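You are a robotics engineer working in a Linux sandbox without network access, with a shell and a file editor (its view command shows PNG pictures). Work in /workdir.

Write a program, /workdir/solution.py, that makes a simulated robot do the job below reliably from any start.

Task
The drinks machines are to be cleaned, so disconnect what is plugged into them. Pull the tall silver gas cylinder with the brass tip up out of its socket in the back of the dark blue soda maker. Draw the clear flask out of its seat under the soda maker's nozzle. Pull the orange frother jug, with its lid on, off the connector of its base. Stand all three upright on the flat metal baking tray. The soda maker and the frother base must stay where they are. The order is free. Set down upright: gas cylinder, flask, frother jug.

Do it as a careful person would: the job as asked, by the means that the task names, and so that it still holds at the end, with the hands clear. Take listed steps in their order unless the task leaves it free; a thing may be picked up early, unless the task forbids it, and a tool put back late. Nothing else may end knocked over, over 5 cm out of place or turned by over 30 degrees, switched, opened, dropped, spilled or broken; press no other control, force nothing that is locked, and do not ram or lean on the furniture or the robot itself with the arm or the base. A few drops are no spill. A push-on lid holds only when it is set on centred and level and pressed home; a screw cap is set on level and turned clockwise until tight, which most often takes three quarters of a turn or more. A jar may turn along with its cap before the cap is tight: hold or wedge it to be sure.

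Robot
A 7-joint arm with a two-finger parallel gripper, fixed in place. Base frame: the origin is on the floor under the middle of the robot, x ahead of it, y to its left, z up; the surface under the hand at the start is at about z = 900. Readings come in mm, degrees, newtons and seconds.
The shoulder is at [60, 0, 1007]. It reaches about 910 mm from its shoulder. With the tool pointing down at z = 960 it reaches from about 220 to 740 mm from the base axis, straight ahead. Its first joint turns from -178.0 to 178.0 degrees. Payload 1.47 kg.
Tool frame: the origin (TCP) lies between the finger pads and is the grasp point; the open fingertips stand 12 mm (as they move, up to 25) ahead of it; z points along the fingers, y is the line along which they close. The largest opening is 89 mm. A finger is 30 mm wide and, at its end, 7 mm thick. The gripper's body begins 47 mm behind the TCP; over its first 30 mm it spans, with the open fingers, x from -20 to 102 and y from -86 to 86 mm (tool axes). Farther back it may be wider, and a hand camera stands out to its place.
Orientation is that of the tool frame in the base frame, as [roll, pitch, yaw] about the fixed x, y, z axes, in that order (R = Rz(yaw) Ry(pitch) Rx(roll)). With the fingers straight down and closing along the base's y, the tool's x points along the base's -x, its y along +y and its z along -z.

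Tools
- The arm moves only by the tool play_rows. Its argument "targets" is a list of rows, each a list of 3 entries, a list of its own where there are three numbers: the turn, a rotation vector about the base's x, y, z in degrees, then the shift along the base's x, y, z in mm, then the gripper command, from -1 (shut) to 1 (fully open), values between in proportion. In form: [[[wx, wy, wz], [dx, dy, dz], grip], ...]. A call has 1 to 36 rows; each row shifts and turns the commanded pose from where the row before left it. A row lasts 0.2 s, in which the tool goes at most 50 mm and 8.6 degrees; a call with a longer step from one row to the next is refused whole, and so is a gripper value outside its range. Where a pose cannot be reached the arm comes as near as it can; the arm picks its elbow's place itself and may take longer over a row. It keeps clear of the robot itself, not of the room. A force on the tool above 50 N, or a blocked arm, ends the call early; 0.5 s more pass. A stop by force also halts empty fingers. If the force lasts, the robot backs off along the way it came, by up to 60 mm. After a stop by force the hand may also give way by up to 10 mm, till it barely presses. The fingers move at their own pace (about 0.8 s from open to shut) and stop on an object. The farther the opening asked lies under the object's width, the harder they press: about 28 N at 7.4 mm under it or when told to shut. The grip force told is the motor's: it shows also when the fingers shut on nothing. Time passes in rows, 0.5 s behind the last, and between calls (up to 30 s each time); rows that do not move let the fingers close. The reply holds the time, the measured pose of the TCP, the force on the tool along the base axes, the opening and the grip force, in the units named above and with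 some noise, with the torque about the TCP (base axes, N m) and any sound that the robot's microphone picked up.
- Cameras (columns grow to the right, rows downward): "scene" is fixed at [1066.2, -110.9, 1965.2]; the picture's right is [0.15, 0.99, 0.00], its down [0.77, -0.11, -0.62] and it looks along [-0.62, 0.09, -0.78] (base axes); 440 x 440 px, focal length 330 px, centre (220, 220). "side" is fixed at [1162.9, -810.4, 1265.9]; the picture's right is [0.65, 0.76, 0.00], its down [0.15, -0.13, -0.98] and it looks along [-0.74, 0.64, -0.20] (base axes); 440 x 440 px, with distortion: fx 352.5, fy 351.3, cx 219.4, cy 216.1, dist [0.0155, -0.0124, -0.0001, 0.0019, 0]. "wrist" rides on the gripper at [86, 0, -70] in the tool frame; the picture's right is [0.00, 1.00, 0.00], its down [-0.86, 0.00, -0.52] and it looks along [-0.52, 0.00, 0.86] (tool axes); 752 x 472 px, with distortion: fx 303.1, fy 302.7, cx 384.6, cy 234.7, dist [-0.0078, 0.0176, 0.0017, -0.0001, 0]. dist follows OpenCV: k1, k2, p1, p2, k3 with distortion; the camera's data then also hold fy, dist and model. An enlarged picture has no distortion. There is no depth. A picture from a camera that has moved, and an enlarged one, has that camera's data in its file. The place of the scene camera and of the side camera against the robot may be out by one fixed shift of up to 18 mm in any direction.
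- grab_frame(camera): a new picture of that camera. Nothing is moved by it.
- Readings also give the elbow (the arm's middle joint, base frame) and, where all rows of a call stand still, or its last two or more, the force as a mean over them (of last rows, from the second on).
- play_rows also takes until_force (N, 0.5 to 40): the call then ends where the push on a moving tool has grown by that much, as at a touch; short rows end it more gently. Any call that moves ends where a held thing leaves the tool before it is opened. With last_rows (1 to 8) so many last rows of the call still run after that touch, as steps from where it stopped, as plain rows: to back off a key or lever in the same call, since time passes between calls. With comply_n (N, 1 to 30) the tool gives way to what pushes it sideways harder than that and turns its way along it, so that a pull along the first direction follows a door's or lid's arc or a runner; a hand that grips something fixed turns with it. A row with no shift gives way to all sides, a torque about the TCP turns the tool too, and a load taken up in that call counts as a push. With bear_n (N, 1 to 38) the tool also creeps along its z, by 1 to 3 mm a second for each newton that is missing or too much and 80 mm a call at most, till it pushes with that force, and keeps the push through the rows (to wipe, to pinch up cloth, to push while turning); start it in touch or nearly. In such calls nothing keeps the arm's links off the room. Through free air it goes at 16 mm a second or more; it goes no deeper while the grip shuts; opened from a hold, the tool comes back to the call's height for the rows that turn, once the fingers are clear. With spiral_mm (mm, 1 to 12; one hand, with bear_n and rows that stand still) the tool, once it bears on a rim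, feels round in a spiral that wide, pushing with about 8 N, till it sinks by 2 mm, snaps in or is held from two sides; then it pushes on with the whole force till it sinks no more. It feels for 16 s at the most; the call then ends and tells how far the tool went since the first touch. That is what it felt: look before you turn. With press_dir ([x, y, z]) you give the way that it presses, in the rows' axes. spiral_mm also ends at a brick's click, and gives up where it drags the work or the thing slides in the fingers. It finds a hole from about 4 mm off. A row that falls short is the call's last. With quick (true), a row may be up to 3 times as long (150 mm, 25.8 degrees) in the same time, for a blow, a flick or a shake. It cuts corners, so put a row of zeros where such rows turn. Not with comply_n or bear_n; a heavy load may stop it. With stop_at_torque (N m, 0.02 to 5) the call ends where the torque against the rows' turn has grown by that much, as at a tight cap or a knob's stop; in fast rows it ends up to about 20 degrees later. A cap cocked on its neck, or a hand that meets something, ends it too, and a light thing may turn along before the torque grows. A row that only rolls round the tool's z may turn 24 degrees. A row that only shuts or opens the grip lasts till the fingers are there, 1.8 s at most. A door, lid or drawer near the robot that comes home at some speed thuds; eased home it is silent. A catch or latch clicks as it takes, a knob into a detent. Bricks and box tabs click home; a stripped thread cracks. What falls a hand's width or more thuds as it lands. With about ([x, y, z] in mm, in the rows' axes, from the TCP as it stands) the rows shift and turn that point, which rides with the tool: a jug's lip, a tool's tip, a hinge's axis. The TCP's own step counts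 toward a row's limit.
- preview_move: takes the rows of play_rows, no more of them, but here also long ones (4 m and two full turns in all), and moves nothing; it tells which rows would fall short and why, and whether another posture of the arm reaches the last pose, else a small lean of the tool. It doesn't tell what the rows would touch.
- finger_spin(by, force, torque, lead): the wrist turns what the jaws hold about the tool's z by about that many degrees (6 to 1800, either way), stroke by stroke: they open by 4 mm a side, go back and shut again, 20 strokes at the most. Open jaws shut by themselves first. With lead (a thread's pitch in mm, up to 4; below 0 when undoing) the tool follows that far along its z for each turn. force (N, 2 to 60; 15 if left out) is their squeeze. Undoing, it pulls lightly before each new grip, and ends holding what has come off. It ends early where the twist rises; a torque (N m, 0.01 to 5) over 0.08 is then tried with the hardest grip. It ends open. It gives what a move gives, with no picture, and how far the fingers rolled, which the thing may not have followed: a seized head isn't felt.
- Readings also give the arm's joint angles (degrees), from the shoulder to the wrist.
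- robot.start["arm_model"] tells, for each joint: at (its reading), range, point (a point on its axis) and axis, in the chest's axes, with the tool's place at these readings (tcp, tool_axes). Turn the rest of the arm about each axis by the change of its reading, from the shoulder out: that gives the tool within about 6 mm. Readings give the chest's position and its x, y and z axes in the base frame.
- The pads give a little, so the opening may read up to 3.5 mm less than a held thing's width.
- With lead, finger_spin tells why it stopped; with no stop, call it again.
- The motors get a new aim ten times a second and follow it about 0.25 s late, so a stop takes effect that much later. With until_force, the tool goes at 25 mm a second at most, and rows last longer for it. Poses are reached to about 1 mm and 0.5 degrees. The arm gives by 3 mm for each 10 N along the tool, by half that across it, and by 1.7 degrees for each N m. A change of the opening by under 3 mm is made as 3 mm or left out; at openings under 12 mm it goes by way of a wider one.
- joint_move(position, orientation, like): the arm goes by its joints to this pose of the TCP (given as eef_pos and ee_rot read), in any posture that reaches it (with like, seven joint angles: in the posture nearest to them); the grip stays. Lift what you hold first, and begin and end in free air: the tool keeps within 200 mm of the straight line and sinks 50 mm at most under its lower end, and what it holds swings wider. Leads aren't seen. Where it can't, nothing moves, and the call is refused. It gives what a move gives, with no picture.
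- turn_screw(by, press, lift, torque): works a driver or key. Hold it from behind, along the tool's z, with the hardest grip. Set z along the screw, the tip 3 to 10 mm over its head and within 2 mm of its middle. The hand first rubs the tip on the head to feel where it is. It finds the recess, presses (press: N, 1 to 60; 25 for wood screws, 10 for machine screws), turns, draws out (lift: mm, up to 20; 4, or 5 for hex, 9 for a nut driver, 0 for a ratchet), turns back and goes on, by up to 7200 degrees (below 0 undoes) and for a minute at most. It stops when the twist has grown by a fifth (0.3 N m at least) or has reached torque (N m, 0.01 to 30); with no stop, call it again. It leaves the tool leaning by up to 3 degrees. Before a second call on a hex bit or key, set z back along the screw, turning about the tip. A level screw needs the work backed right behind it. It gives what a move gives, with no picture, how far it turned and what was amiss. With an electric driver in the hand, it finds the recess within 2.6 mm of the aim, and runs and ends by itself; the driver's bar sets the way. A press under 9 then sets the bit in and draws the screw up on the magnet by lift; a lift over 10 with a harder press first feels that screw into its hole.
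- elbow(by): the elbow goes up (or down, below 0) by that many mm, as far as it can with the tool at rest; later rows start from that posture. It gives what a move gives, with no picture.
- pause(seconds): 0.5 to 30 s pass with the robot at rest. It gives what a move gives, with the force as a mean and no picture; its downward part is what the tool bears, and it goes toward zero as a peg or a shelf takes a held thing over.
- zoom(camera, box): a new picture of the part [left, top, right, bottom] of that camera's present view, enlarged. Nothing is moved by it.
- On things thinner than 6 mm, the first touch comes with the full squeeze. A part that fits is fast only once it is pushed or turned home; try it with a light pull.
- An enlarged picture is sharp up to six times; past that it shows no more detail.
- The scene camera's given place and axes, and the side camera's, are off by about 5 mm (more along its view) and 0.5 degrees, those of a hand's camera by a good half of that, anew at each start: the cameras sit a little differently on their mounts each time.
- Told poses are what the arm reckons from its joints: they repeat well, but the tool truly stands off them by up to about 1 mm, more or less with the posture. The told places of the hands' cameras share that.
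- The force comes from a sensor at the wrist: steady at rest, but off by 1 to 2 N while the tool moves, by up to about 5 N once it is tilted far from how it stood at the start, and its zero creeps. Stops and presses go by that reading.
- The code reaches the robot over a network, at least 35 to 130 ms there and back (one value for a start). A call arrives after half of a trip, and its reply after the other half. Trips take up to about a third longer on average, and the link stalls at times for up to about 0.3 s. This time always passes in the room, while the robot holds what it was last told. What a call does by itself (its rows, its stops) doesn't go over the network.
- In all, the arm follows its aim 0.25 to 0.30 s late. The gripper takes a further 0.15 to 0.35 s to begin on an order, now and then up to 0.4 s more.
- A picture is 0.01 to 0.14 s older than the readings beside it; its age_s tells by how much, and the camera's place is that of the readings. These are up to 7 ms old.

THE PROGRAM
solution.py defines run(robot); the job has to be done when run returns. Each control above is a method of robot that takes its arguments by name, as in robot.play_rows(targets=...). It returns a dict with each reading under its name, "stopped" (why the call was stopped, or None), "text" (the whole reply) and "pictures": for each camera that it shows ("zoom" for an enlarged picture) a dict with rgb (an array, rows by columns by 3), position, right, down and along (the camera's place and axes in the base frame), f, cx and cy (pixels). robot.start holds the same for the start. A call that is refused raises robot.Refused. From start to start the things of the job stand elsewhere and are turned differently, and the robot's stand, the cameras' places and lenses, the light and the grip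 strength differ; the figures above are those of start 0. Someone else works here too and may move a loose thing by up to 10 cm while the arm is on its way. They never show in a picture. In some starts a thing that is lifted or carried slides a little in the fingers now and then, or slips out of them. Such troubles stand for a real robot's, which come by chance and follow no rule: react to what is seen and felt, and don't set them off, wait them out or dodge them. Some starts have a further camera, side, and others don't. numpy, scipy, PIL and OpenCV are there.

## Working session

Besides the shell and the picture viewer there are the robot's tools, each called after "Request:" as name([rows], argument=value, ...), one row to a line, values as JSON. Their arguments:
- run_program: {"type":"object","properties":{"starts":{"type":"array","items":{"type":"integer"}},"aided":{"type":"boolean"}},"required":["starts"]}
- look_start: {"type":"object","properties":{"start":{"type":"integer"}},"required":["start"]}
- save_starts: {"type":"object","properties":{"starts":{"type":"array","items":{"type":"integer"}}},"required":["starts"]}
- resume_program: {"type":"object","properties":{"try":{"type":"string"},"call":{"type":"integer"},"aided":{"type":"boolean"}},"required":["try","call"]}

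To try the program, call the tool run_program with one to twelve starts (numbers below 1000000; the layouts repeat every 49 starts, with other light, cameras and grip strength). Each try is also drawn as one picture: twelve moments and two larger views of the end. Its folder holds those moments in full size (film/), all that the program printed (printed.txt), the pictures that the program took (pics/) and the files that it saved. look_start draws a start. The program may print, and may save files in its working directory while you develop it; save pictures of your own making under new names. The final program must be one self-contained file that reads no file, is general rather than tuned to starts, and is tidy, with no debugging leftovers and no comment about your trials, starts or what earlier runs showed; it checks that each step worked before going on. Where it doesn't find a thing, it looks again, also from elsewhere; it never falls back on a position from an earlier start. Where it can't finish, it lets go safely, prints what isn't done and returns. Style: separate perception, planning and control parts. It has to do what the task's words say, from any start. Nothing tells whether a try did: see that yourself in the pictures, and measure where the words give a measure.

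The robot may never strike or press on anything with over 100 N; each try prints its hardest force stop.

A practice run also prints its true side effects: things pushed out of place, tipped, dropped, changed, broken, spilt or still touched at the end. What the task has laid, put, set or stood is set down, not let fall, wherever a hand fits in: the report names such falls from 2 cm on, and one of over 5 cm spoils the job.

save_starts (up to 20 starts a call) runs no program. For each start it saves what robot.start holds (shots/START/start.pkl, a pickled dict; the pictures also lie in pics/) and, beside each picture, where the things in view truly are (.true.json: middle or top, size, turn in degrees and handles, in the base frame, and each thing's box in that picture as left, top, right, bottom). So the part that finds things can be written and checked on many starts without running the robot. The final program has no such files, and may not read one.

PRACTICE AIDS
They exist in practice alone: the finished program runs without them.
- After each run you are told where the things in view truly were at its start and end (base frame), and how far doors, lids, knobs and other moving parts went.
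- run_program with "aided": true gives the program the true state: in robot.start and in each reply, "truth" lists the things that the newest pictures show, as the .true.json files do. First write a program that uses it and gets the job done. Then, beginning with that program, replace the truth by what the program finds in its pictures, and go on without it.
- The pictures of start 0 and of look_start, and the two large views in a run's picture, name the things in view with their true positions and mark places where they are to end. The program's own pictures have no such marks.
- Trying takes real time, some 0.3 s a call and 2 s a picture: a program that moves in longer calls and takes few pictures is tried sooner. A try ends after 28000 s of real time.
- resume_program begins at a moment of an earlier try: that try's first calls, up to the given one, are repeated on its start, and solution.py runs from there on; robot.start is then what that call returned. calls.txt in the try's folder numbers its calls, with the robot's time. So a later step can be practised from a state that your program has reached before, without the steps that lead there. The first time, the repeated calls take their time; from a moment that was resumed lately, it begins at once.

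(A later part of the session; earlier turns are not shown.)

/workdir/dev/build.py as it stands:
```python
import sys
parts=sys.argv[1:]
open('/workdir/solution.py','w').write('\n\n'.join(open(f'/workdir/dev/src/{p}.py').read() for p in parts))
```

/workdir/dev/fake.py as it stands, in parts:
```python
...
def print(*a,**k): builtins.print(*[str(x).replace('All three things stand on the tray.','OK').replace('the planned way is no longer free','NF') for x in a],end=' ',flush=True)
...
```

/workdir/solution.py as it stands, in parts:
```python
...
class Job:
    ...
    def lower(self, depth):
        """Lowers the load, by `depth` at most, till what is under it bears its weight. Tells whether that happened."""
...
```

View /workdir/runs/028_start33/film.png

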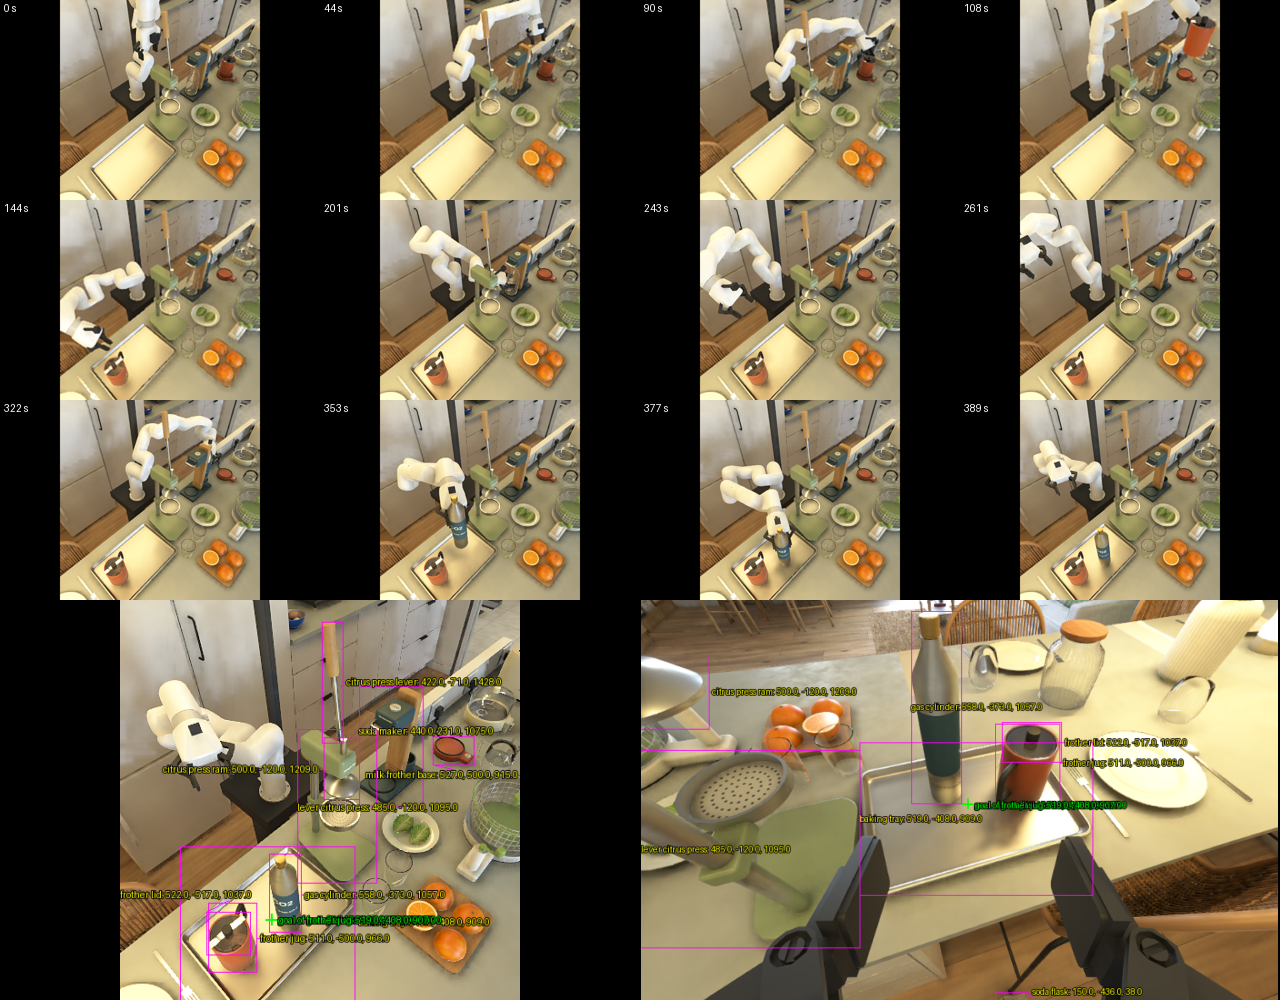

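```bash
cd /workdir && cat runs/028_start33/calls.txt | awk '{printf "%s:%s:%s  ", $1,$2,$4} END {print ""}' | fold -w 220; ls runs/028_start33/pics | grep png | tr '\n' ' '; echo; cat dev/src/x_log.py
```

```text
1:18.2:play_rows  2:18.3:grab_frame  3:18.4:grab_frame  4:25.8:play_rows  5:31.7:play_rows  6:35.1:play_rows  7:38.4:play_rows  8:43.8:play_rows  9:43.9:grab_frame  10:44.0:grab_frame  11:51.5:play_rows  12:51.5:grab_fra
me  13:51.6:grab_frame  14:81.6:play_rows  15:83.8:play_rows  16:83.9:grab_frame  17:84.0:grab_frame  18:90.2:play_rows  19:90.3:grab_frame  20:90.4:grab_frame  21:94.5:play_rows  22:94.6:grab_frame  23:94.7:grab_frame  
24:96.4:pause  25:98.0:play_rows  26:100.0:play_rows  27:101.1:pause  28:103.1:play_rows  29:107.6:play_rows  30:110.7:play_rows  31:113.2:play_rows  32:116.8:play_rows  33:116.8:grab_frame  34:117.0:grab_frame  35:117.7
:grab_frame  36:122.4:play_rows  37:122.5:grab_frame  38:122.6:grab_frame  39:124.3:pause  40:128.3:play_rows  41:129.3:play_rows  42:130.3:pause  43:131.3:play_rows  44:132.4:pause  45:133.4:play_rows  46:134.4:pause  4
7:134.5:grab_frame  48:135.5:grab_frame  49:135.6:grab_frame  50:138.7:play_rows  51:141.0:play_rows  52:142.0:play_rows  53:144.3:play_rows  54:144.3:grab_frame  55:144.4:grab_frame  56:176.2:play_rows  57:179.7:play_ro
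ws  58:181.2:elbow  59:183.4:play_rows  60:185.0:elbow  61:187.6:play_rows  62:189.2:play_rows  63:191.3:play_rows  64:192.8:play_rows  65:192.9:grab_frame  66:192.9:grab_frame  67:197.5:play_rows  68:197.6:grab_frame  6
9:197.7:grab_frame  70:201.2:play_rows  71:201.3:grab_frame  72:201.3:grab_frame  73:202.9:pause  74:204.7:play_rows  75:206.1:play_rows  76:207.2:pause  77:211.9:play_rows  78:214.9:play_rows  79:216.2:play_rows  80:218
.1:play_rows  81:224.7:play_rows  82:226.9:play_rows  83:229.6:play_rows  84:229.6:grab_frame  85:229.7:grab_frame  86:231.0:grab_frame  87:231.1:grab_frame  88:231.1:grab_frame  89:238.4:play_rows  90:241.4:play_rows  9
1:241.5:grab_frame  92:241.6:grab_frame  93:242.8:grab_frame  94:242.8:grab_frame  95:242.9:grab_frame  96:247.1:play_rows  97:247.1:grab_frame  98:247.2:grab_frame  99:248.7:grab_frame  100:248.8:grab_frame  101:248.8:g
rab_frame  102:252.7:play_rows  103:252.8:grab_frame  104:252.9:grab_frame  105:254.2:grab_frame  106:254.3:grab_frame  107:254.3:grab_frame  108:259.6:play_rows  109:259.6:grab_frame  110:259.7:grab_frame  111:260.8:gra
b_frame  112:260.8:grab_frame  113:260.9:grab_frame  114:262.9:grab_frame  115:263.0:grab_frame  116:263.0:grab_frame  117:294.6:play_rows  118:297.2:play_rows  119:298.9:elbow  120:301.8:play_rows  121:305.5:play_rows  
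122:306.7:elbow  123:309.2:play_rows  124:310.7:elbow  125:316.6:play_rows  126:316.6:grab_frame  127:316.7:grab_frame  128:319.2:play_rows  129:319.3:grab_frame  130:319.4:grab_frame  131:321.6:play_rows  132:321.7:grab
_frame  133:321.7:grab_frame  134:325.2:play_rows  135:325.3:grab_frame  136:325.4:grab_frame  137:327.2:pause  138:329.0:play_rows  139:333.0:play_rows  140:334.1:pause  141:337.9:play_rows  142:342.2:play_rows  143:344
.4:play_rows  144:347.6:play_rows  145:349.7:play_rows  146:353.3:play_rows  147:353.4:grab_frame  148:353.4:grab_frame  149:358.1:play_rows  150:358.1:grab_frame  151:358.2:grab_frame  152:359.9:pause  153:365.7:play_ro
ws  154:369.0:play_rows  155:370.0:play_rows  156:371.0:pause  157:372.0:play_rows  158:373.1:pause  159:374.1:play_rows  160:375.2:pause  161:376.2:play_rows  162:377.2:pause  163:377.3:grab_frame  164:377.4:grab_frame 
 165:380.9:play_rows  166:383.1:play_rows  167:384.9:play_rows  168:385.0:grab_frame  169:385.0:grab_frame  170:389.1:play_rows  171:389.2:grab_frame  172:389.3:grab_frame  
000_scene.png 000_side.png 000_wrist.png 003_scene.png 004_wrist.png 014_scene.png 015_wrist.png 018_scene.png 019_wrist.png 023_scene.png 024_wrist.png 027_scene.png 028_wrist.png 030_scene.png 031_wrist.png 044_scene.png 045_wrist.png 046_wrist.png 048_scene.png 049_wrist.png 059_wrist.png 060_scene.png 061_wrist.png 067_scene.png 068_wrist.png 080_scene.png 081_wrist.png 083_scene.png 084_wrist.png 086_scene.png 087_wrist.png 101_scene.png 102_wrist.png 103_scene.png 104_side.png 105_wrist.png 108_scene.png 109_wrist.png 110_scene.png 111_side.png 112_wrist.png 114_scene.png 115_wrist.png 116_scene.png 117_side.png 118_wrist.png 120_scene.png 121_wrist.png 122_scene.png 123_side.png 124_wrist.png 126_scene.png 127_wrist.png 128_scene.png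 129_side.png 130_wrist.png 131_scene.png 132_side.png 133_wrist.png 145_scene.png 146_wrist.png 148_scene.png 149_wrist.png 151_scene.png 152_wrist.png 154_scene.png 155_wrist.png 167_scene.png 168_wrist.png 170_scene.png 171_wrist.png 184_scene.png 185_wrist.png 189_scene.png 190_wrist.png 192_scene.png 193_wrist.png 
import time,pickle,traceback
_T={};_D=[];_t0=time.time()
def _truth_bodies(T,K):
    B={}
    try:
        m=T['soda maker'];h=np.array(T['soda maker head']['centre']);mc=np.array(m['centre'])
        if 'yaw0' not in _T:
            f=np.array(T['soda flask']['centre']);c=np.array(T['gas cylinder']['centre']);_T['yaw0']=float(bearing(f-c))-m['yaw']
        yaw=m['yaw']+round(wrapped(_T['yaw0'])/90)*90;o=mc+54*heading(yaw);B['soda maker']=Thing('soda maker',*o[:2],yaw)
    except KeyError: pass
    if 'frother jug' in T:
        j=T['frother jug'];jc=np.array(j['centre'])-22*heading(j['yaw']);n='frother jug' if 'frother jug' in K else 'frother base'
        if n in K and (n=='frother jug' or K[n].seated): B[n]=Thing(n,*jc[:2],j['yaw'])
    for n,k,d in (('tray','baking tray',90),('citrus press','lever citrus press',-90),('flask','soda flask',0),('gas cylinder','gas cylinder',0)):
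        if k in T: B[n]=Thing(n,*T[k]['centre'][:2],T[k]['yaw']+d)
    return B
def _errs(tr):
    B=_truth_bodies(_T,tr.things);o=[]
    for n,t in tr.things.items():
        if n in B:
            s=SYMMETRY.get(n,360);b=B[n];o.append(f'{n[-4:]} {np.hypot(t.x-b.x,t.y-b.y):.1f}/{(t.yaw-b.yaw+s/2)%s-s/2:.1f}/d{tr.doubt(n):.0f}')
    return ' '.join(o)
class _Spy:
    def __init__(s,r):
        s.r=r;s.start=r.start;s.Refused=r.Refused;s.n=0;s.job=None;s.note(r.start)
    def note(s,o):
        names=Counter(t['name'] for t in o.get('truth',[]))
        for t in o.get('truth',[]):
            if any(k in t['name'] for k in ('lettuce','juice glass','orange','lid','walnut','dinner','egg')): continue
            old=_T.get(t['name'])
            held=s.job and s.job.load and s.job.load.name in t['name']
            if old and not held and np.linalg.norm(np.subtract(old['centre'],t['centre']))>4: print('   TRUTH',t['name'],old['centre'],old.get('yaw'),'->',t['centre'],t.get('yaw'),'tilt',t.get('tilt'))
            if held and s.job.load.name.split()[-1]==t['name'].split()[-1] and 'pictures' in o and 'wrist' in o['pictures']:
                d=s.job.driver;az=bearing(d.rot[:,2]);print('   HELD',((np.array(t['centre'])-d.pos)@turn(UP*az)).round(0),'tilt',t.get('tilt'),'yaw',round(wrapped(t['yaw']-az)))
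            _T[t['name']]=t
    def __getattr__(s,name):
        def f(**k):
            o=getattr(s.r,name)(**k);s.n+=1;s.note(o)
            if name!='grab_frame':
                tg=k.get('targets');what=name if not tg else f'rows{len(tg)} {np.sum([r[1] for r in tg],axis=0).round().astype(int)} {np.sum([r[0] for r in tg],axis=0).round().astype(int)}'
                snd=[l for l in o['text'].split('\n') if 'sound' in l.lower() or 'heard' in l.lower()]
                print(f' #{s.n}',what,k.get('by',''),f"t{o['clock']}",o['eef_pos'],'F',o['ft_force'],'T',o['torque'],'w',o['gripper_width'],o['gripper_force'],('STOP '+o['stopped'][:110]) if o['stopped'] else '',snd or '')
            return o
        return f
def _wrap(cls,name,show):
    g=getattr(cls,name)
    def f(self,*a,**k):
        t=time.time();r=g(self,*a,**k);show(self,a,r,time.time()-t);return r
    setattr(cls,name,f)
def _dw(w): return '' if w is None else f'{w.pos.round()} az{bearing(w.rot[:,2]):.0f} p{np.degrees(np.arcsin(-w.rot[2,2])):.0f}{"" if w.rot[2,0]>0 else "dn"} o{w.opening} c{w.cost:.0f}'
def _plan(s,a,r,t): print('  PLAN',len(a[1]),'goals',r and ''.join('e' if x.rise else 'm' for x in r.way),r and _dw(r.work),f'{t:.0f}s')
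_wrap(Planner,'plan',_plan)
_wrap(Planner,'transfer',lambda s,a,r,t:print('  CHOSEN',r and (_dw(r[0].work),round(r[0].cost),_dw(r[1].work),round(r[1].cost)),f'{t:.0f}s'))
_wrap(Tracker,'find',lambda s,a,r,t:print('  FIND',a[0].name,r,s.things.get(a[0].name)))
_wrap(Tracker,'update',lambda s,a,r,t:print('   see',a[0].camera[:5],'MOVED '+str(r) if r else '',''.join(str(min(9,s.close_views[n])) for n in s.things),'|',_errs(s),f'h{s.handle_rating:.2f}'))
_wrap(View,'hang',lambda s,a,r,t:print(f'   HANG lean {r.lean:.0f} spin {wrapped(r.thing.yaw-a[0].yaw):.0f} z {r.point[2]:.0f} off {(r.thing.origin-a[0].origin).round()} r{r.rating:.2f} {t:.1f}s'))
def _pre(name):
    g=getattr(Job,name)
    def f(self,*a):
        print('==',name,*[x for x in a if isinstance(x,str)],f'[{time.time()-_t0:.0f}s]');return g(self,*a)
    setattr(Job,name,f)
for _n in ('inspect','look_around','fetch','deliver','put_back','lower','grip'): _pre(_n)
_move=Driver.move
def _mv(self,move,pace,**k):
    q0=self.q;r=_move(self,move,pace,**k);J=self.robot.job
    if J and not r and (move[6] or move_length(move)>40):
        q,part,_=Space(J.arm,[],[],hand_spheres(40)).sweep(q0,move,-999,9);h=hand_spheres(40)
        dev=np.linalg.norm(J.arm.bulk(q[0],h)-J.arm.bulk(self.q,h),axis=1).max()
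        if dev>22: print(f'   DEV {dev:.0f}mm part{part[0]} dq',(self.q-q[0]).round().astype(int).tolist(),'q0',q0.tolist(),'mv',move.round(1).tolist())
    return r
Driver.move=_mv
_view=Job.view
def _v(self,camera,picture=None):
    self.driver.robot.job=self;picture=picture or self.driver.picture(camera);v=_view(self,camera,picture)
    _D.append(dict(camera=camera,picture={**picture,'rgb':cv2.imencode('.png',np.ascontiguousarray(picture['rgb']))[1]},spheres=v.robot_spheres,q=self.driver.q,T=dict(_T),n=self.driver.robot.n,
        state=[(t.name,t.x,t.y,t.yaw,t.foot,t.seated) for t in self.tracker.things.values()],errors=dict(self.tracker.errors),cov=self.tracker.covariance.copy(),load=self.load and self.load.name))
    return v
Job.view=_v
_run=run
def run(robot):
    try: _run(_Spy(robot))
    except Exception: traceback.print_exc(file=__import__('sys').stdout)
    finally:
        pickle.dump(dict(start={k:v for k,v in robot.start.items() if k!='pictures'},shots=_D),open('data.pkl','wb'));print(f'END {time.time()-_t0:.0f}s'+' '*2600)
```

```bash
cd /workdir && cp solution.py dev/solution_028.py && cp -r dev/src dev/src_bak7 && python3 dev/build.py a_head b_see c_plan d_ctl x_log && wc -l solution.py && cat dev/sum.sh
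```

```text
1966 solution.py
#!/bin/bash
for d in /workdir/runs/$1_start*; do echo "######## $d"; grep -E "^== (put|look|inspect|fetch)|Setback|CHOSEN None|END|All three|Not done|Not found|TRUTH|MOVED|PERTURB|MISSING|Trace|Error|DEV|FIND.*False|heard|sound" $d/printed.txt | cut -c1-${2:-150} | sed 's/ *$//; s/== inspect /i:/; s/== fetch /F:/; s/ \[[0-9]*s\]//' | tr '\n' ';' ; echo; grep -E "HELD|== grip" $d/printed.txt | grep -A1 grip | grep HELD | cut -c8-40 | tr '\n' ';'; echo; done
```

Request:
run_program(starts=[33,32,34,39], aided=true)

```text
start 33: the program ran to its end; ended at 411 s after 166 calls; force stops 0; side effects: none; picture: runs/029_start33/film.png
truly, at the start (base frame, mm): gas cylinder middle [442.0, 300.0, 1073.0], turned -1.0 degrees; baking tray middle [520.0, -408.0, 909.0], turned -90.0 degrees; soda flask middle [439.0, 177.0, 1028.0], turned -1.0 degrees; frother jug middle [510.0, 522.0, 987.0], turned 90.0 degrees; soda maker middle [440.0, 231.0, 1075.0], turned -1.0 degrees; milk frother base middle [527.0, 500.0, 915.0], turned 90.0 degrees; citrus press lever middle [422.0, -71.0, 1428.0], turned to -0.0 degrees (shut 0.0, open 105.0); citrus press ram middle [500.0, -120.0, 1209.0], slid to -0.0 (shut 0.0, open 85.0); lever citrus press middle [485.0, -120.0, 1095.0], turned 90.0 degrees; gas key middle [439.0, 177.0, 1228.0], slid to -0.0 (shut 0.0, open 3.0); soda maker head middle [439.0, 180.0, 1197.0], slid to 0.4 (shut 0.0, open 30.0)
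truly, at the end (base frame, mm): gas cylinder middle [453.0, -278.0, 1057.0], turned 102.0 degrees; baking tray middle [519.0, -408.0, 909.0], turned -90.0 degrees; soda flask middle [552.0, -344.0, 1011.0], turned -54.0 degrees; frother jug middle [455.0, -499.0, 966.0], turned 142.0 degrees; soda maker middle [440.0, 231.0, 1075.0], turned -1.0 degrees; milk frother base middle [527.0, 500.0, 915.0], turned 90.0 degrees; frother lid middle [473.0, -512.0, 1037.0], turned 152.0 degrees; dinner fork middle [460.0, -657.0, 901.0], turned -89.0 degrees; lever citrus press middle [485.0, -120.0, 1095.0], turned 90.0 degrees; citrus press ram middle [500.0, -120.0, 1209.0], slid to 0.0 (shut 0.0, open 85.0); dinner plate middle [500.0, -800.0, 910.0], turned 180.0 degrees
truly, parts that move: citrus press lever turns from 0 (shut) to 105 (open) degrees: -0 at the start, -0 to -0 on the way, -0 at the end; citrus press ram slides from 0 (shut) to 85 (open) mm: -0 at the start, -0 to -0 on the way, 0 at the end; gas key slides from 0 (shut) to 3 (open) mm: -0 at the start, -0 to -0 on the way, -0 at the end; soda maker head slides from 0 (shut) to 30 (open) mm: 0.4 at the start, 0.3 to 0.4 on the way, 0.3 at the end; spinner crank turns from 0 (shut) to 360 (open) degrees: 0 at the start, 0 to 0 on the way, 0 at the end; frother key slides from 0 (shut) to 3 (open) mm: -0 at the start, -0 to -0 on the way, -0 at the end; spinner basket turns from 0 (shut) to 360 (open) degrees: 0 at the start, 0 to 0 on the way, 0 at the end; egg boiler switch turns from -8 (shut) to 8 (open) degrees: -8 at the start, -8 to -8 on the way, -8 at the end

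start 32: the program ran to its end; ended at 510 s after 187 calls; force stops 0; side effects: none; picture: runs/029_start32/film.png
truly, at the start (base frame, mm): gas cylinder middle [384.0, 288.0, 1073.0], turned -157.0 degrees; baking tray middle [470.0, -358.0, 909.0], turned -90.0 degrees; soda flask middle [337.0, 402.0, 1028.0], turned -157.0 degrees; frother jug middle [460.0, 572.0, 987.0], turned 90.0 degrees; soda maker middle [358.0, 352.0, 1075.0], turned -157.0 degrees; milk frother base middle [477.0, 550.0, 915.0], turned 90.0 degrees; citrus press ram middle [450.0, -70.0, 1209.0], slid to -0.0 (shut 0.0, open 85.0); citrus press lever middle [372.0, -21.0, 1428.0], turned to -0.0 degrees (shut 0.0, open 105.0); lever citrus press middle [435.0, -70.0, 1095.0], turned 90.0 degrees
truly, at the end (base frame, mm): gas cylinder middle [412.0, -220.0, 1057.0], turned 150.0 degrees; baking tray middle [470.0, -358.0, 909.0], turned -90.0 degrees; soda flask middle [499.0, -327.0, 1011.0], turned -180.0 degrees; frother jug middle [424.0, -463.0, 966.0], turned 145.0 degrees; soda maker middle [358.0, 352.0, 1075.0], turned -157.0 degrees; milk frother base middle [477.0, 550.0, 915.0], turned 90.0 degrees; frother lid middle [442.0, -475.0, 1037.0], turned 156.0 degrees; dinner fork middle [410.0, -607.0, 901.0], turned -89.0 degrees; citrus press ram middle [450.0, -70.0, 1209.0], slid to -0.0 (shut 0.0, open 85.0); lever citrus press middle [435.0, -70.0, 1095.0], turned 90.0 degrees; dinner plate middle [450.0, -750.0, 910.0], turned 180.0 degrees
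truly, parts that move: citrus press ram slides from 0 (shut) to 85 (open) mm: -0 at the start, -0 to -0 on the way, -0 at the end; citrus press lever turns from 0 (shut) to 105 (open) degrees: -0 at the start, -0 to -0 on the way, -0 at the end; gas key slides from 0 (shut) to 3 (open) mm: -0 at the start, -0 to -0 on the way, -0 at the end; soda maker head slides from 0 (shut) to 30 (open) mm: 0.4 at the start, 0.2 to 0.4 on the way, 0.2 at the end; frother key slides from 0 (shut) to 3 (open) mm: -0 at the start, -0 to -0 on the way, -0 at the end; egg boiler switch turns from -8 (shut) to 8 (open) degrees: -8 at the start, -8 to -8 on the way, -8 at the end; mill crank turns from 0 (shut) to 360 (open) degrees: -0 at the start, -0 to -0 on the way, -0 at the end; spinner basket turns from 0 (shut) to 360 (open) degrees: 0 at the start, 0 to 0 on the way, 0 at the end

start 34: the program ran to its end; ended at 330 s after 138 calls; force stops 0; side effects: none; picture: runs/029_start34/film.png
truly, at the start (base frame, mm): gas cylinder middle [491.0, 193.0, 1073.0], turned -154.0 degrees; baking tray middle [570.0, -408.0, 909.0], turned -90.0 degrees; soda flask middle [436.0, 303.0, 1028.0], turned -154.0 degrees; frother jug middle [560.0, 522.0, 987.0], turned 90.0 degrees; soda maker middle [461.0, 255.0, 1075.0], turned -154.0 degrees; milk frother base middle [577.0, 500.0, 915.0], turned 90.0 degrees; gas key middle [436.0, 303.0, 1228.0], slid to -0.0 (shut 0.0, open 3.0); soda maker head middle [438.0, 300.0, 1197.0], slid to 0.4 (shut 0.0, open 30.0); citrus press lever middle [472.0, -71.0, 1428.0], turned to -0.0 degrees (shut 0.0, open 105.0); citrus press ram middle [550.0, -120.0, 1209.0], slid to -0.0 (shut 0.0, open 85.0); lever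 citrus press middle [535.0, -120.0, 1095.0], turned 90.0 degrees
truly, at the end (base frame, mm): gas cylinder middle [510.0, -273.0, 1057.0], turned 99.0 degrees; baking tray middle [570.0, -408.0, 909.0], turned -90.0 degrees; soda flask middle [579.0, -384.0, 1011.0], turned 178.0 degrees; frother jug middle [528.0, -505.0, 966.0], turned 122.0 degrees; soda maker middle [461.0, 255.0, 1075.0], turned -154.0 degrees; milk frother base middle [577.0, 500.0, 915.0], turned 90.0 degrees; frother lid middle [539.0, -523.0, 1037.0], turned 135.0 degrees; dinner fork middle [510.0, -657.0, 901.0], turned -89.0 degrees; citrus press ram middle [550.0, -120.0, 1209.0], slid to -0.0 (shut 0.0, open 85.0); lever citrus press middle [535.0, -120.0, 1095.0], turned 90.0 degrees; dinner plate middle [550.0, -800.0, 910.0], turned 180.0 degrees
truly, parts that move: gas key slides from 0 (shut) to 3 (open) mm: -0 at the start, -0 to -0 on the way, -0 at the end; soda maker head slides from 0 (shut) to 30 (open) mm: 0.4 at the start, 0.3 to 0.4 on the way, 0.3 at the end; citrus press lever turns from 0 (shut) to 105 (open) degrees: -0 at the start, -0 to -0 on the way, -0 at the end; citrus press ram slides from 0 (shut) to 85 (open) mm: -0 at the start, -0 to -0 on the way, -0 at the end; frother key slides from 0 (shut) to 3 (open) mm: -0 at the start, -0 to -0 on the way, -0 at the end; egg boiler switch turns from -8 (shut) to 8 (open) degrees: -8 at the start, -8 to -8 on the way, -8 at the end; cutlery top drawer slides from 0 (shut) to 414 (open) mm: 0 at the start, 0 to 0 on the way, 0 at the end; spinner basket turns from 0 (shut) to 360 (open) degrees: 0 at the start, 0 to 0 on the way, 0 at the end

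start 39: the program ran to its end; ended at 332 s after 138 calls; force stops 0; side effects: none; picture: runs/029_start39/film.png
truly, at the start (base frame, mm): gas cylinder middle [477.0, 342.0, 1073.0], turned -35.0 degrees; baking tray middle [570.0, -408.0, 909.0], turned -90.0 degrees; soda flask middle [407.0, 240.0, 1028.0], turned -35.0 degrees; frother jug middle [560.0, 522.0, 987.0], turned 90.0 degrees; soda maker middle [438.0, 285.0, 1075.0], turned -35.0 degrees; milk frother base middle [577.0, 500.0, 915.0], turned 90.0 degrees; gas key middle [407.0, 240.0, 1228.0], slid to -0.0 (shut 0.0, open 3.0); soda maker head middle [409.0, 243.0, 1197.0], slid to 0.4 (shut 0.0, open 30.0); citrus press lever middle [472.0, -71.0, 1428.0], turned to -0.0 degrees (shut 0.0, open 105.0); citrus press ram middle [550.0, -120.0, 1209.0], slid to -0.0 (shut 0.0, open 85.0); lever citrus press middle [535.0, -120.0, 1095.0], turned 90.0 degrees
truly, at the end (base frame, mm): gas cylinder middle [498.0, -279.0, 1056.0], turned 53.0 degrees; baking tray middle [570.0, -408.0, 909.0], turned -90.0 degrees; soda flask middle [604.0, -345.0, 1011.0], turned -124.0 degrees; frother jug middle [547.0, -501.0, 966.0], turned 82.0 degrees; soda maker middle [438.0, 285.0, 1075.0], turned -35.0 degrees; milk frother base middle [577.0, 500.0, 915.0], turned 90.0 degrees; frother lid middle [543.0, -522.0, 1037.0], turned 95.0 degrees; dinner fork middle [510.0, -657.0, 901.0], turned -89.0 degrees; lever citrus press middle [535.0, -120.0, 1095.0], turned 90.0 degrees; citrus press ram middle [550.0, -120.0, 1209.0], slid to -0.0 (shut 0.0, open 85.0); dinner plate middle [550.0, -800.0, 910.0], turned 180.0 degrees; juice glass middle [740.0, -190.0, 945.0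], turned 180.0 degrees
truly, parts that move: gas key slides from 0 (shut) to 3 (open) mm: -0 at the start, -0 to -0 on the way, -0 at the end; soda maker head slides from 0 (shut) to 30 (open) mm: 0.4 at the start, 0.3 to 0.4 on the way, 0.3 at the end; citrus press lever turns from 0 (shut) to 105 (open) degrees: -0 at the start, -0 to -0 on the way, -0 at the end; citrus press ram slides from 0 (shut) to 85 (open) mm: -0 at the start, -0 to -0 on the way, -0 at the end; egg boiler switch turns from -8 (shut) to 8 (open) degrees: -8 at the start, -8 to -8 on the way, -8 at the end; frother key slides from 0 (shut) to 3 (open) mm: -0 at the start, -0 to -0 on the way, -0 at the end; cutlery top drawer slides from 0 (shut) to 414 (open) mm: 0 at the start, 0 to 0 on the way, 0 at the end; spinner basket turns from 0 (shut) to 360 (open) degrees: 0 at the start, 0 to 0 on the way, 0 at the end
```

```bash
cd /workdir && cat > dev/peek.py <<'EOF'
import numpy as np
from scipy.spatial.transform import Rotation
from PIL import Image
def run(robot):
    s = robot.start
    print({k: s.get(k) for k in ('clock','eef_pos','ee_rot','ft_force','torque','gripper_width','gripper_force','stopped','joint angles')})
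    print([l for l in s['text'].split('\n') if 'sound' in l.lower() or 'heard' in l.lower()])
    rot = Rotation.from_euler('xyz', s['ee_rot'], degrees=True).as_matrix()
    print('tool z', rot[:,2].round(2), 'tool x', rot[:,0].round(2))
    for cam in ('wrist','scene'):
        o = robot.grab_frame(camera=cam)
        for t in o.get('truth', []):
            if any(k in t['name'] for k in ('flask','cylinder','frother jug')):
                print(cam, t['name'], t['centre'], 'in tool', ((np.array(t['centre'])-o['eef_pos'])@rot).round(1), 'tilt', t.get('tilt'), 'yaw', t.get('yaw'))
EOF
cp dev/peek.py solution.py
```

```text
(no output)
```

Request:
resume_program(try="runs/028_start33", call=76, aided=true)

```text
start 33: the program crashed; ended at 207 s after 1 calls; force stops 0; side effects: soda flask is still touched; picture: runs/030_start33/film.png
truly, at the start (base frame, mm): gas cylinder middle [442.0, 300.0, 1073.0], turned -1.0 degrees; baking tray middle [520.0, -408.0, 909.0], turned -90.0 degrees; soda flask middle [439.0, 177.0, 1028.0], turned -1.0 degrees; frother jug middle [510.0, 522.0, 987.0], turned 90.0 degrees; soda maker middle [440.0, 231.0, 1075.0], turned -1.0 degrees; milk frother base middle [527.0, 500.0, 915.0], turned 90.0 degrees; citrus press lever middle [422.0, -71.0, 1428.0], turned to -0.0 degrees (shut 0.0, open 105.0); citrus press ram middle [500.0, -120.0, 1209.0], slid to -0.0 (shut 0.0, open 85.0); lever citrus press middle [485.0, -120.0, 1095.0], turned 90.0 degrees; gas key middle [439.0, 177.0, 1228.0], slid to -0.0 (shut 0.0, open 3.0); soda maker head middle [439.0, 180.0, 1197.0], slid to 0.4 (shut 0.0, open 30.0)
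truly, at the end (base frame, mm): gas cylinder middle [442.0, 300.0, 1073.0], turned -1.0 degrees; baking tray middle [520.0, -408.0, 909.0], turned -90.0 degrees; soda flask middle [440.0, 178.0, 1032.0], turned -1.0 degrees; frother jug middle [511.0, -500.0, 966.0], turned 125.0 degrees; soda maker middle [440.0, 231.0, 1075.0], turned -1.0 degrees; milk frother base middle [527.0, 500.0, 915.0], turned 90.0 degrees; soda maker head middle [439.0, 180.0, 1197.0], slid to 0.3 (shut 0.0, open 30.0); gas key middle [439.0, 177.0, 1228.0], slid to -0.0 (shut 0.0, open 3.0); lettuce heart leaf middle [590.0, 85.0, 911.0], turned 90.0 degrees; salad plate middle [620.0, 85.0, 910.0], turned 90.0 degrees; lettuce heart leaf middle [650.0, 85.0, 912.0], turned 90.0 degrees; lever citrus press middle [485.0, -120.0, 1095.0], turned 90.0 degrees; citrus press ram middle [500.0, -120.0, 1209.0], slid to -0.0 (shut 0.0, open 85.0); juice glass middle [680.0, -80.0, 945.0], turned 180.0 degrees; frother key middle [585.0, 500.0, 923.0], slid to -0.0 (shut 0.0, open 3.0); water jug middle [671.0, 483.0, 970.0], turned 80.0 degrees
truly, parts that move: citrus press lever turns from 0 (shut) to 105 (open) degrees: -0 at the start, -0 to -0 on the way, -0 at the end; citrus press ram slides from 0 (shut) to 85 (open) mm: -0 at the start, -0 to -0 on the way, -0 at the end; gas key slides from 0 (shut) to 3 (open) mm: -0 at the start, -0 to -0 on the way, -0 at the end; soda maker head slides from 0 (shut) to 30 (open) mm: 0.4 at the start, 0.3 to 0.4 on the way, 0.3 at the end; spinner crank turns from 0 (shut) to 360 (open) degrees: 0 at the start, 0 to 0 on the way, 0 at the end; frother key slides from 0 (shut) to 3 (open) mm: -0 at the start, -0 to -0 on the way, -0 at the end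; spinner basket turns from 0 (shut) to 360 (open) degrees: 0 at the start, 0 to 0 on the way, 0 at the end; mill crank turns from 0 (shut) to 360 (open) degrees: -0 at the start, -0 to -0 on the way, -0 at the end
{'clock': 207.2, 'eef_pos': [435.9, 173.9, 1035.1], 'ee_rot': [-179.4, -79.9, 43.2], 'ft_force': [0.1, -0.8, -1.3], 'torque': [0.03, 0.0, 0.11], 'gripper_width': 78.4, 'gripper_force': 21.9, 'stopped': None, 'joint angles': [-140.9, 41.4, 158.3, 161.6, 131.8, 24.1, -152.8]}
[]
tool z [ 0.71  0.68 -0.18] tool x [0.13 0.12 0.98]
Traceback (most recent call last):
  File "solution.py", line 14, in run
    print(cam, t['name'], t['centre'], 'in tool', ((np.array(t['centre'])-o['eef_pos'])@rot).round(1), 'tilt', t.get('tilt'), 'yaw', t.get('yaw'))
                                                                          ~^^^^^^^^^^^
KeyError: 'eef_pos'
```

Request:
resume_program(try="runs/028_start33", call=81, aided=true)

```text
start 33: the program crashed; ended at 225 s after 1 calls; force stops 0; side effects: soda flask is still touched; picture: runs/031_start33/film.png
truly, at the start (base frame, mm): gas cylinder middle [442.0, 300.0, 1073.0], turned -1.0 degrees; baking tray middle [520.0, -408.0, 909.0], turned -90.0 degrees; soda flask middle [439.0, 177.0, 1028.0], turned -1.0 degrees; frother jug middle [510.0, 522.0, 987.0], turned 90.0 degrees; soda maker middle [440.0, 231.0, 1075.0], turned -1.0 degrees; milk frother base middle [527.0, 500.0, 915.0], turned 90.0 degrees; citrus press lever middle [422.0, -71.0, 1428.0], turned to -0.0 degrees (shut 0.0, open 105.0); citrus press ram middle [500.0, -120.0, 1209.0], slid to -0.0 (shut 0.0, open 85.0); lever citrus press middle [485.0, -120.0, 1095.0], turned 90.0 degrees; gas key middle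 [439.0, 177.0, 1228.0], slid to -0.0 (shut 0.0, open 3.0); soda maker head middle [439.0, 180.0, 1197.0], slid to 0.4 (shut 0.0, open 30.0)
truly, at the end (base frame, mm): gas cylinder middle [442.0, 300.0, 1073.0], turned -1.0 degrees; baking tray middle [520.0, -408.0, 909.0], turned -90.0 degrees; soda flask middle [511.0, -415.0, 1145.0], turned -53.0 degrees; frother jug middle [511.0, -500.0, 966.0], turned 125.0 degrees; soda maker middle [440.0, 231.0, 1075.0], turned -1.0 degrees; milk frother base middle [527.0, 500.0, 915.0], turned 90.0 degrees; frother lid middle [523.0, -517.0, 1037.0], turned 137.0 degrees; citrus press ram middle [500.0, -120.0, 1209.0], slid to -0.0 (shut 0.0, open 85.0); lever citrus press middle [485.0, -120.0, 1095.0], turned 90.0 degrees; dinner fork middle [460.0, -657.0, 901.0], turned -89.0 degrees; juice glass middle [690.0, -190.0, 945.0], turned 180.0 degrees; juice glass middle [680.0, -80.0, 945.0], turned 180.0 degrees; citrus press lever middle [422.0, -71.0, 1428.0], turned to -0.0 degrees (shut 0.0, open 105.0)
truly, parts that move: citrus press lever turns from 0 (shut) to 105 (open) degrees: -0 at the start, -0 to -0 on the way, -0 at the end; citrus press ram slides from 0 (shut) to 85 (open) mm: -0 at the start, -0 to -0 on the way, -0 at the end; gas key slides from 0 (shut) to 3 (open) mm: -0 at the start, -0 to -0 on the way, -0 at the end; soda maker head slides from 0 (shut) to 30 (open) mm: 0.4 at the start, 0.3 to 0.4 on the way, 0.3 at the end; frother key slides from 0 (shut) to 3 (open) mm: -0 at the start, -0 to -0 on the way, -0 at the end
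{'clock': 225.2, 'eef_pos': [500.7, -412.1, 1157.4], 'ee_rot': [179.5, -80.1, -16.9], 'ft_force': [-0.2, 0.0, -2.1], 'torque': [-0.02, -0.11, 0.01], 'gripper_width': 76.0, 'gripper_force': 20.7, 'stopped': None, 'joint angles': [-115.3, 77.1, 121.6, 114.5, 75.9, -40.4, -142.2]}
[]
tool z [ 0.94 -0.29 -0.17] tool x [ 0.16 -0.05  0.99]
Traceback (most recent call last):
  File "solution.py", line 14, in run
    print(cam, t['name'], t['centre'], 'in tool', ((np.array(t['centre'])-o['eef_pos'])@rot).round(1), 'tilt', t.get('tilt'), 'yaw', t.get('yaw'))
                                                                          ~^^^^^^^^^^^
KeyError: 'eef_pos'
```

```bash
cd /workdir && sed -i "s/o\['eef_pos'\]/s['eef_pos']/" dev/peek.py && cp dev/peek.py solution.py && ls runs/031_start33/pics runs/030_start33/pics
```

```text
runs/030_start33/pics:
096_wrist.json
096_wrist.png

runs/031_start33/pics:
104_wrist.json
104_wrist.png
```

Request:
resume_program(try="runs/028_start33", call=74, aided=true)

```text
start 33: the program ran to its end; ended at 205 s after 2 calls; force stops 0; side effects: soda flask is still touched; picture: runs/032_start33/film.png
truly, at the start (base frame, mm): gas cylinder middle [442.0, 300.0, 1073.0], turned -1.0 degrees; baking tray middle [520.0, -408.0, 909.0], turned -90.0 degrees; soda flask middle [439.0, 177.0, 1028.0], turned -1.0 degrees; frother jug middle [510.0, 522.0, 987.0], turned 90.0 degrees; soda maker middle [440.0, 231.0, 1075.0], turned -1.0 degrees; milk frother base middle [527.0, 500.0, 915.0], turned 90.0 degrees; citrus press lever middle [422.0, -71.0, 1428.0], turned to -0.0 degrees (shut 0.0, open 105.0); citrus press ram middle [500.0, -120.0, 1209.0], slid to -0.0 (shut 0.0, open 85.0); lever citrus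 press middle [485.0, -120.0, 1095.0], turned 90.0 degrees; gas key middle [439.0, 177.0, 1228.0], slid to -0.0 (shut 0.0, open 3.0); soda maker head middle [439.0, 180.0, 1197.0], slid to 0.4 (shut 0.0, open 30.0)
truly, at the end (base frame, mm): gas cylinder middle [442.0, 300.0, 1073.0], turned -1.0 degrees; baking tray middle [520.0, -408.0, 909.0], turned -90.0 degrees; soda flask middle [440.0, 177.0, 1028.0], turned -2.0 degrees; frother jug middle [511.0, -500.0, 966.0], turned 125.0 degrees; soda maker middle [440.0, 231.0, 1075.0], turned -1.0 degrees; milk frother base middle [527.0, 500.0, 915.0], turned 90.0 degrees; soda maker head middle [439.0, 180.0, 1197.0], slid to 0.3 (shut 0.0, open 30.0); gas key middle [439.0, 177.0, 1228.0], slid to -0.0 (shut 0.0, open 3.0); lettuce heart leaf middle [590.0, 85.0, 911.0], turned 90.0 degrees; salad plate middle [620.0, 85.0, 910.0], turned 90.0 degrees; lettuce heart leaf middle [650.0, 85.0, 912.0], turned 90.0 degrees; lever citrus press middle [485.0, -120.0, 1095.0], turned 90.0 degrees; citrus press ram middle [500.0, -120.0, 1209.0], slid to -0.0 (shut 0.0, open 85.0); juice glass middle [680.0, -80.0, 945.0], turned 180.0 degrees; frother key middle [585.0, 500.0, 923.0], slid to -0.0 (shut 0.0, open 3.0); water jug middle [671.0, 483.0, 970.0], turned 80.0 degrees
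truly, parts that move: citrus press lever turns from 0 (shut) to 105 (open) degrees: -0 at the start, -0 to -0 on the way, -0 at the end; citrus press ram slides from 0 (shut) to 85 (open) mm: -0 at the start, -0 to -0 on the way, -0 at the end; gas key slides from 0 (shut) to 3 (open) mm: -0 at the start, -0 to -0 on the way, -0 at the end; soda maker head slides from 0 (shut) to 30 (open) mm: 0.4 at the start, 0.3 to 0.4 on the way, 0.3 at the end; spinner crank turns from 0 (shut) to 360 (open) degrees: 0 at the start, 0 to 0 on the way, 0 at the end; frother key slides from 0 (shut) to 3 (open) mm: -0 at the start, -0 to -0 on the way, -0 at the end; spinner basket turns from 0 (shut) to 360 (open) degrees: 0 at the start, 0 to 0 on the way, 0 at the end; mill crank turns from 0 (shut) to 360 (open) degrees: -0 at the start, -0 to -0 on the way, -0 at the end
{'clock': 204.7, 'eef_pos': [435.7, 172.6, 1021.4], 'ee_rot': [177.7, -80.0, 45.6], 'ft_force': [0.3, -0.8, 0.2], 'torque': [-0.01, 0.03, 0.11], 'gripper_width': 78.4, 'gripper_force': 21.8, 'stopped': None, 'joint angles': [-142.4, 39.6, 158.3, 162.9, 133.8, 27.0, -155.9]}
[]
tool z [ 0.72  0.67 -0.17] tool x [0.12 0.12 0.98]
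wrist gas cylinder [442.0, 300.0, 1073.0] in tool [ 67.4 -88.   81.6] tilt 0 yaw -1.0
wrist soda flask [440.0, 177.0, 1028.0] in tool [ 7.6 -0.2  4.9] tilt 0 yaw -2.0
wrist frother jug [511.0, -500.0, 966.0] in tool [-128.9  540.5 -390.4] tilt 0 yaw 125.0
scene gas cylinder [442.0, 300.0, 1073.0] in tool [ 67.4 -88.   81.6] tilt 0 yaw -1.0
scene soda flask [440.0, 177.0, 1028.0] in tool [ 7.6 -0.2  4.9] tilt 0 yaw -2.0
scene frother jug [511.0, -500.0, 966.0] in tool [-128.9  540.5 -390.4] tilt 0 yaw 125.0
```

Request:
resume_program(try="runs/028_start33", call=78, aided=true)

```text
start 33: the program ran to its end; ended at 215 s after 2 calls; force stops 0; side effects: soda flask is still touched; picture: runs/033_start33/film.png
truly, at the start (base frame, mm): gas cylinder middle [442.0, 300.0, 1073.0], turned -1.0 degrees; baking tray middle [520.0, -408.0, 909.0], turned -90.0 degrees; soda flask middle [439.0, 177.0, 1028.0], turned -1.0 degrees; frother jug middle [510.0, 522.0, 987.0], turned 90.0 degrees; soda maker middle [440.0, 231.0, 1075.0], turned -1.0 degrees; milk frother base middle [527.0, 500.0, 915.0], turned 90.0 degrees; citrus press lever middle [422.0, -71.0, 1428.0], turned to -0.0 degrees (shut 0.0, open 105.0); citrus press ram middle [500.0, -120.0, 1209.0], slid to -0.0 (shut 0.0, open 85.0); lever citrus press middle [485.0, -120.0, 1095.0], turned 90.0 degrees; gas key middle [439.0, 177.0, 1228.0], slid to -0.0 (shut 0.0, open 3.0); soda maker head middle [439.0, 180.0, 1197.0], slid to 0.4 (shut 0.0, open 30.0)
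truly, at the end (base frame, mm): gas cylinder middle [442.0, 300.0, 1073.0], turned -1.0 degrees; baking tray middle [520.0, -408.0, 909.0], turned -90.0 degrees; soda flask middle [421.0, -3.0, 1158.0], turned -24.0 degrees; frother jug middle [511.0, -500.0, 966.0], turned 125.0 degrees; soda maker middle [440.0, 231.0, 1075.0], turned -1.0 degrees; milk frother base middle [527.0, 500.0, 915.0], turned 90.0 degrees; lever citrus press middle [485.0, -120.0, 1095.0], turned 90.0 degrees; citrus press ram middle [500.0, -120.0, 1209.0], slid to -0.0 (shut 0.0, open 85.0); soda maker head middle [439.0, 180.0, 1197.0], slid to 0.3 (shut 0.0, open 30.0); gas key middle [439.0, 177.0, 1228.0], slid to -0.0 (shut 0.0, open 3.0); citrus press lever middle [422.0, -71.0, 1428.0], turned to -0.0 degrees (shut 0.0, open 105.0); lettuce heart leaf middle [590.0, 85.0, 911.0], turned 90.0 degrees; salad plate middle [620.0, 85.0, 910.0], turned 90.0 degrees; lettuce heart leaf middle [650.0, 85.0, 912.0], turned 90.0 degrees; juice glass middle [680.0, -80.0, 945.0], turned 180.0 degrees; juice glass middle [690.0, -190.0, 945.0], turned 180.0 degrees
truly, parts that move: citrus press lever turns from 0 (shut) to 105 (open) degrees: -0 at the start, -0 to -0 on the way, -0 at the end; citrus press ram slides from 0 (shut) to 85 (open) mm: -0 at the start, -0 to -0 on the way, -0 at the end; gas key slides from 0 (shut) to 3 (open) mm: -0 at the start, -0 to -0 on the way, -0 at the end; soda maker head slides from 0 (shut) to 30 (open) mm: 0.4 at the start, 0.3 to 0.4 on the way, 0.3 at the end; frother key slides from 0 (shut) to 3 (open) mm: -0 at the start, -0 to -0 on the way, -0 at the end
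{'clock': 214.9, 'eef_pos': [412.5, -5.9, 1160.4], 'ee_rot': [-178.9, -79.8, 14.1], 'ft_force': [0.4, -0.8, -1.8], 'torque': [0.06, -0.05, 0.12], 'gripper_width': 76.8, 'gripper_force': 22.0, 'stopped': None, 'joint angles': [-144.3, 67.4, 163.9, 154.3, 117.7, -18.3, -131.4]}
[]
tool z [ 0.95  0.26 -0.18] tool x [0.17 0.04 0.98]
wrist gas cylinder [442.0, 300.0, 1073.0] in tool [ -67.8 -287.2  122.5] tilt 0 yaw -1.0
wrist soda flask [421.0, -3.0, 1158.0] in tool [-0.8 -0.6  9.2] tilt 0 yaw -24.0
wrist frother jug [511.0, -500.0, 966.0] in tool [-1.957e+02  5.033e+02  3.000e-01] tilt 0 yaw 125.0
scene gas cylinder [442.0, 300.0, 1073.0] in tool [ -67.8 -287.2  122.5] tilt 0 yaw -1.0
scene soda flask [421.0, -3.0, 1158.0] in tool [-0.8 -0.6  9.2] tilt 0 yaw -24.0
scene frother jug [511.0, -500.0, 966.0] in tool [-1.957e+02  5.033e+02  3.000e-01] tilt 0 yaw 125.0
```

Request:
resume_program(try="runs/028_start33", call=80, aided=true)

```text
start 33: the program ran to its end; ended at 219 s after 2 calls; force stops 0; side effects: soda flask is still touched; picture: runs/034_start33/film.png
truly, at the start (base frame, mm): gas cylinder middle [442.0, 300.0, 1073.0], turned -1.0 degrees; baking tray middle [520.0, -408.0, 909.0], turned -90.0 degrees; soda flask middle [439.0, 177.0, 1028.0], turned -1.0 degrees; frother jug middle [510.0, 522.0, 987.0], turned 90.0 degrees; soda maker middle [440.0, 231.0, 1075.0], turned -1.0 degrees; milk frother base middle [527.0, 500.0, 915.0], turned 90.0 degrees; citrus press lever middle [422.0, -71.0, 1428.0], turned to -0.0 degrees (shut 0.0, open 105.0); citrus press ram middle [500.0, -120.0, 1209.0], slid to -0.0 (shut 0.0, open 85.0); lever citrus press middle [485.0, -120.0, 1095.0], turned 90.0 degrees; gas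 key middle [439.0, 177.0, 1228.0], slid to -0.0 (shut 0.0, open 3.0); soda maker head middle [439.0, 180.0, 1197.0], slid to 0.4 (shut 0.0, open 30.0)
truly, at the end (base frame, mm): gas cylinder middle [442.0, 300.0, 1073.0], turned -1.0 degrees; baking tray middle [520.0, -408.0, 909.0], turned -90.0 degrees; soda flask middle [284.0, -268.0, 1174.0], turned -47.0 degrees; frother jug middle [511.0, -500.0, 966.0], turned 125.0 degrees; soda maker middle [440.0, 231.0, 1075.0], turned -1.0 degrees; milk frother base middle [527.0, 500.0, 915.0], turned 90.0 degrees; lever citrus press middle [485.0, -120.0, 1095.0], turned 90.0 degrees; citrus press ram middle [500.0, -120.0, 1209.0], slid to -0.0 (shut 0.0, open 85.0); citrus press lever middle [422.0, -71.0, 1428.0], turned to -0.0 degrees (shut 0.0, open 105.0); frother lid middle [523.0, -517.0, 1037.0], turned 137.0 degrees
truly, parts that move: citrus press lever turns from 0 (shut) to 105 (open) degrees: -0 at the start, -0 to -0 on the way, -0 at the end; citrus press ram slides from 0 (shut) to 85 (open) mm: -0 at the start, -0 to -0 on the way, -0 at the end; gas key slides from 0 (shut) to 3 (open) mm: -0 at the start, -0 to -0 on the way, -0 at the end; soda maker head slides from 0 (shut) to 30 (open) mm: 0.4 at the start, 0.3 to 0.4 on the way, 0.3 at the end; frother key slides from 0 (shut) to 3 (open) mm: -0 at the start, -0 to -0 on the way, -0 at the end
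{'clock': 218.7, 'eef_pos': [273.6, -266.5, 1182.3], 'ee_rot': [-177.6, -80.2, -13.3], 'ft_force': [-0.1, -0.2, -1.7], 'torque': [0.01, -0.06, 0.04], 'gripper_width': 76.0, 'gripper_force': 20.6, 'stopped': None, 'joint angles': [-141.2, 98.2, 154.1, 138.8, 112.6, -58.7, -157.8]}
[]
tool z [ 0.97 -0.19 -0.17] tool x [ 0.17 -0.04  0.99]
wrist gas cylinder [442.0, 300.0, 1073.0] in tool [-102.  -587.4   76.3] tilt 0 yaw -1.0
wrist soda flask [283.0, -268.0, 1174.0] in tool [-6.6 -0.3 10.8] tilt 1 yaw -47.0
wrist frother jug [511.0, -500.0, 966.0] in tool [-164.7  185.8  309.9] tilt 0 yaw 125.0
scene gas cylinder [442.0, 300.0, 1073.0] in tool [-102.  -587.4   76.3] tilt 0 yaw -1.0
scene soda flask [283.0, -268.0, 1174.0] in tool [-6.6 -0.3 10.8] tilt 1 yaw -47.0
scene frother jug [511.0, -500.0, 966.0] in tool [-164.7  185.8  309.9] tilt 0 yaw 125.0
```

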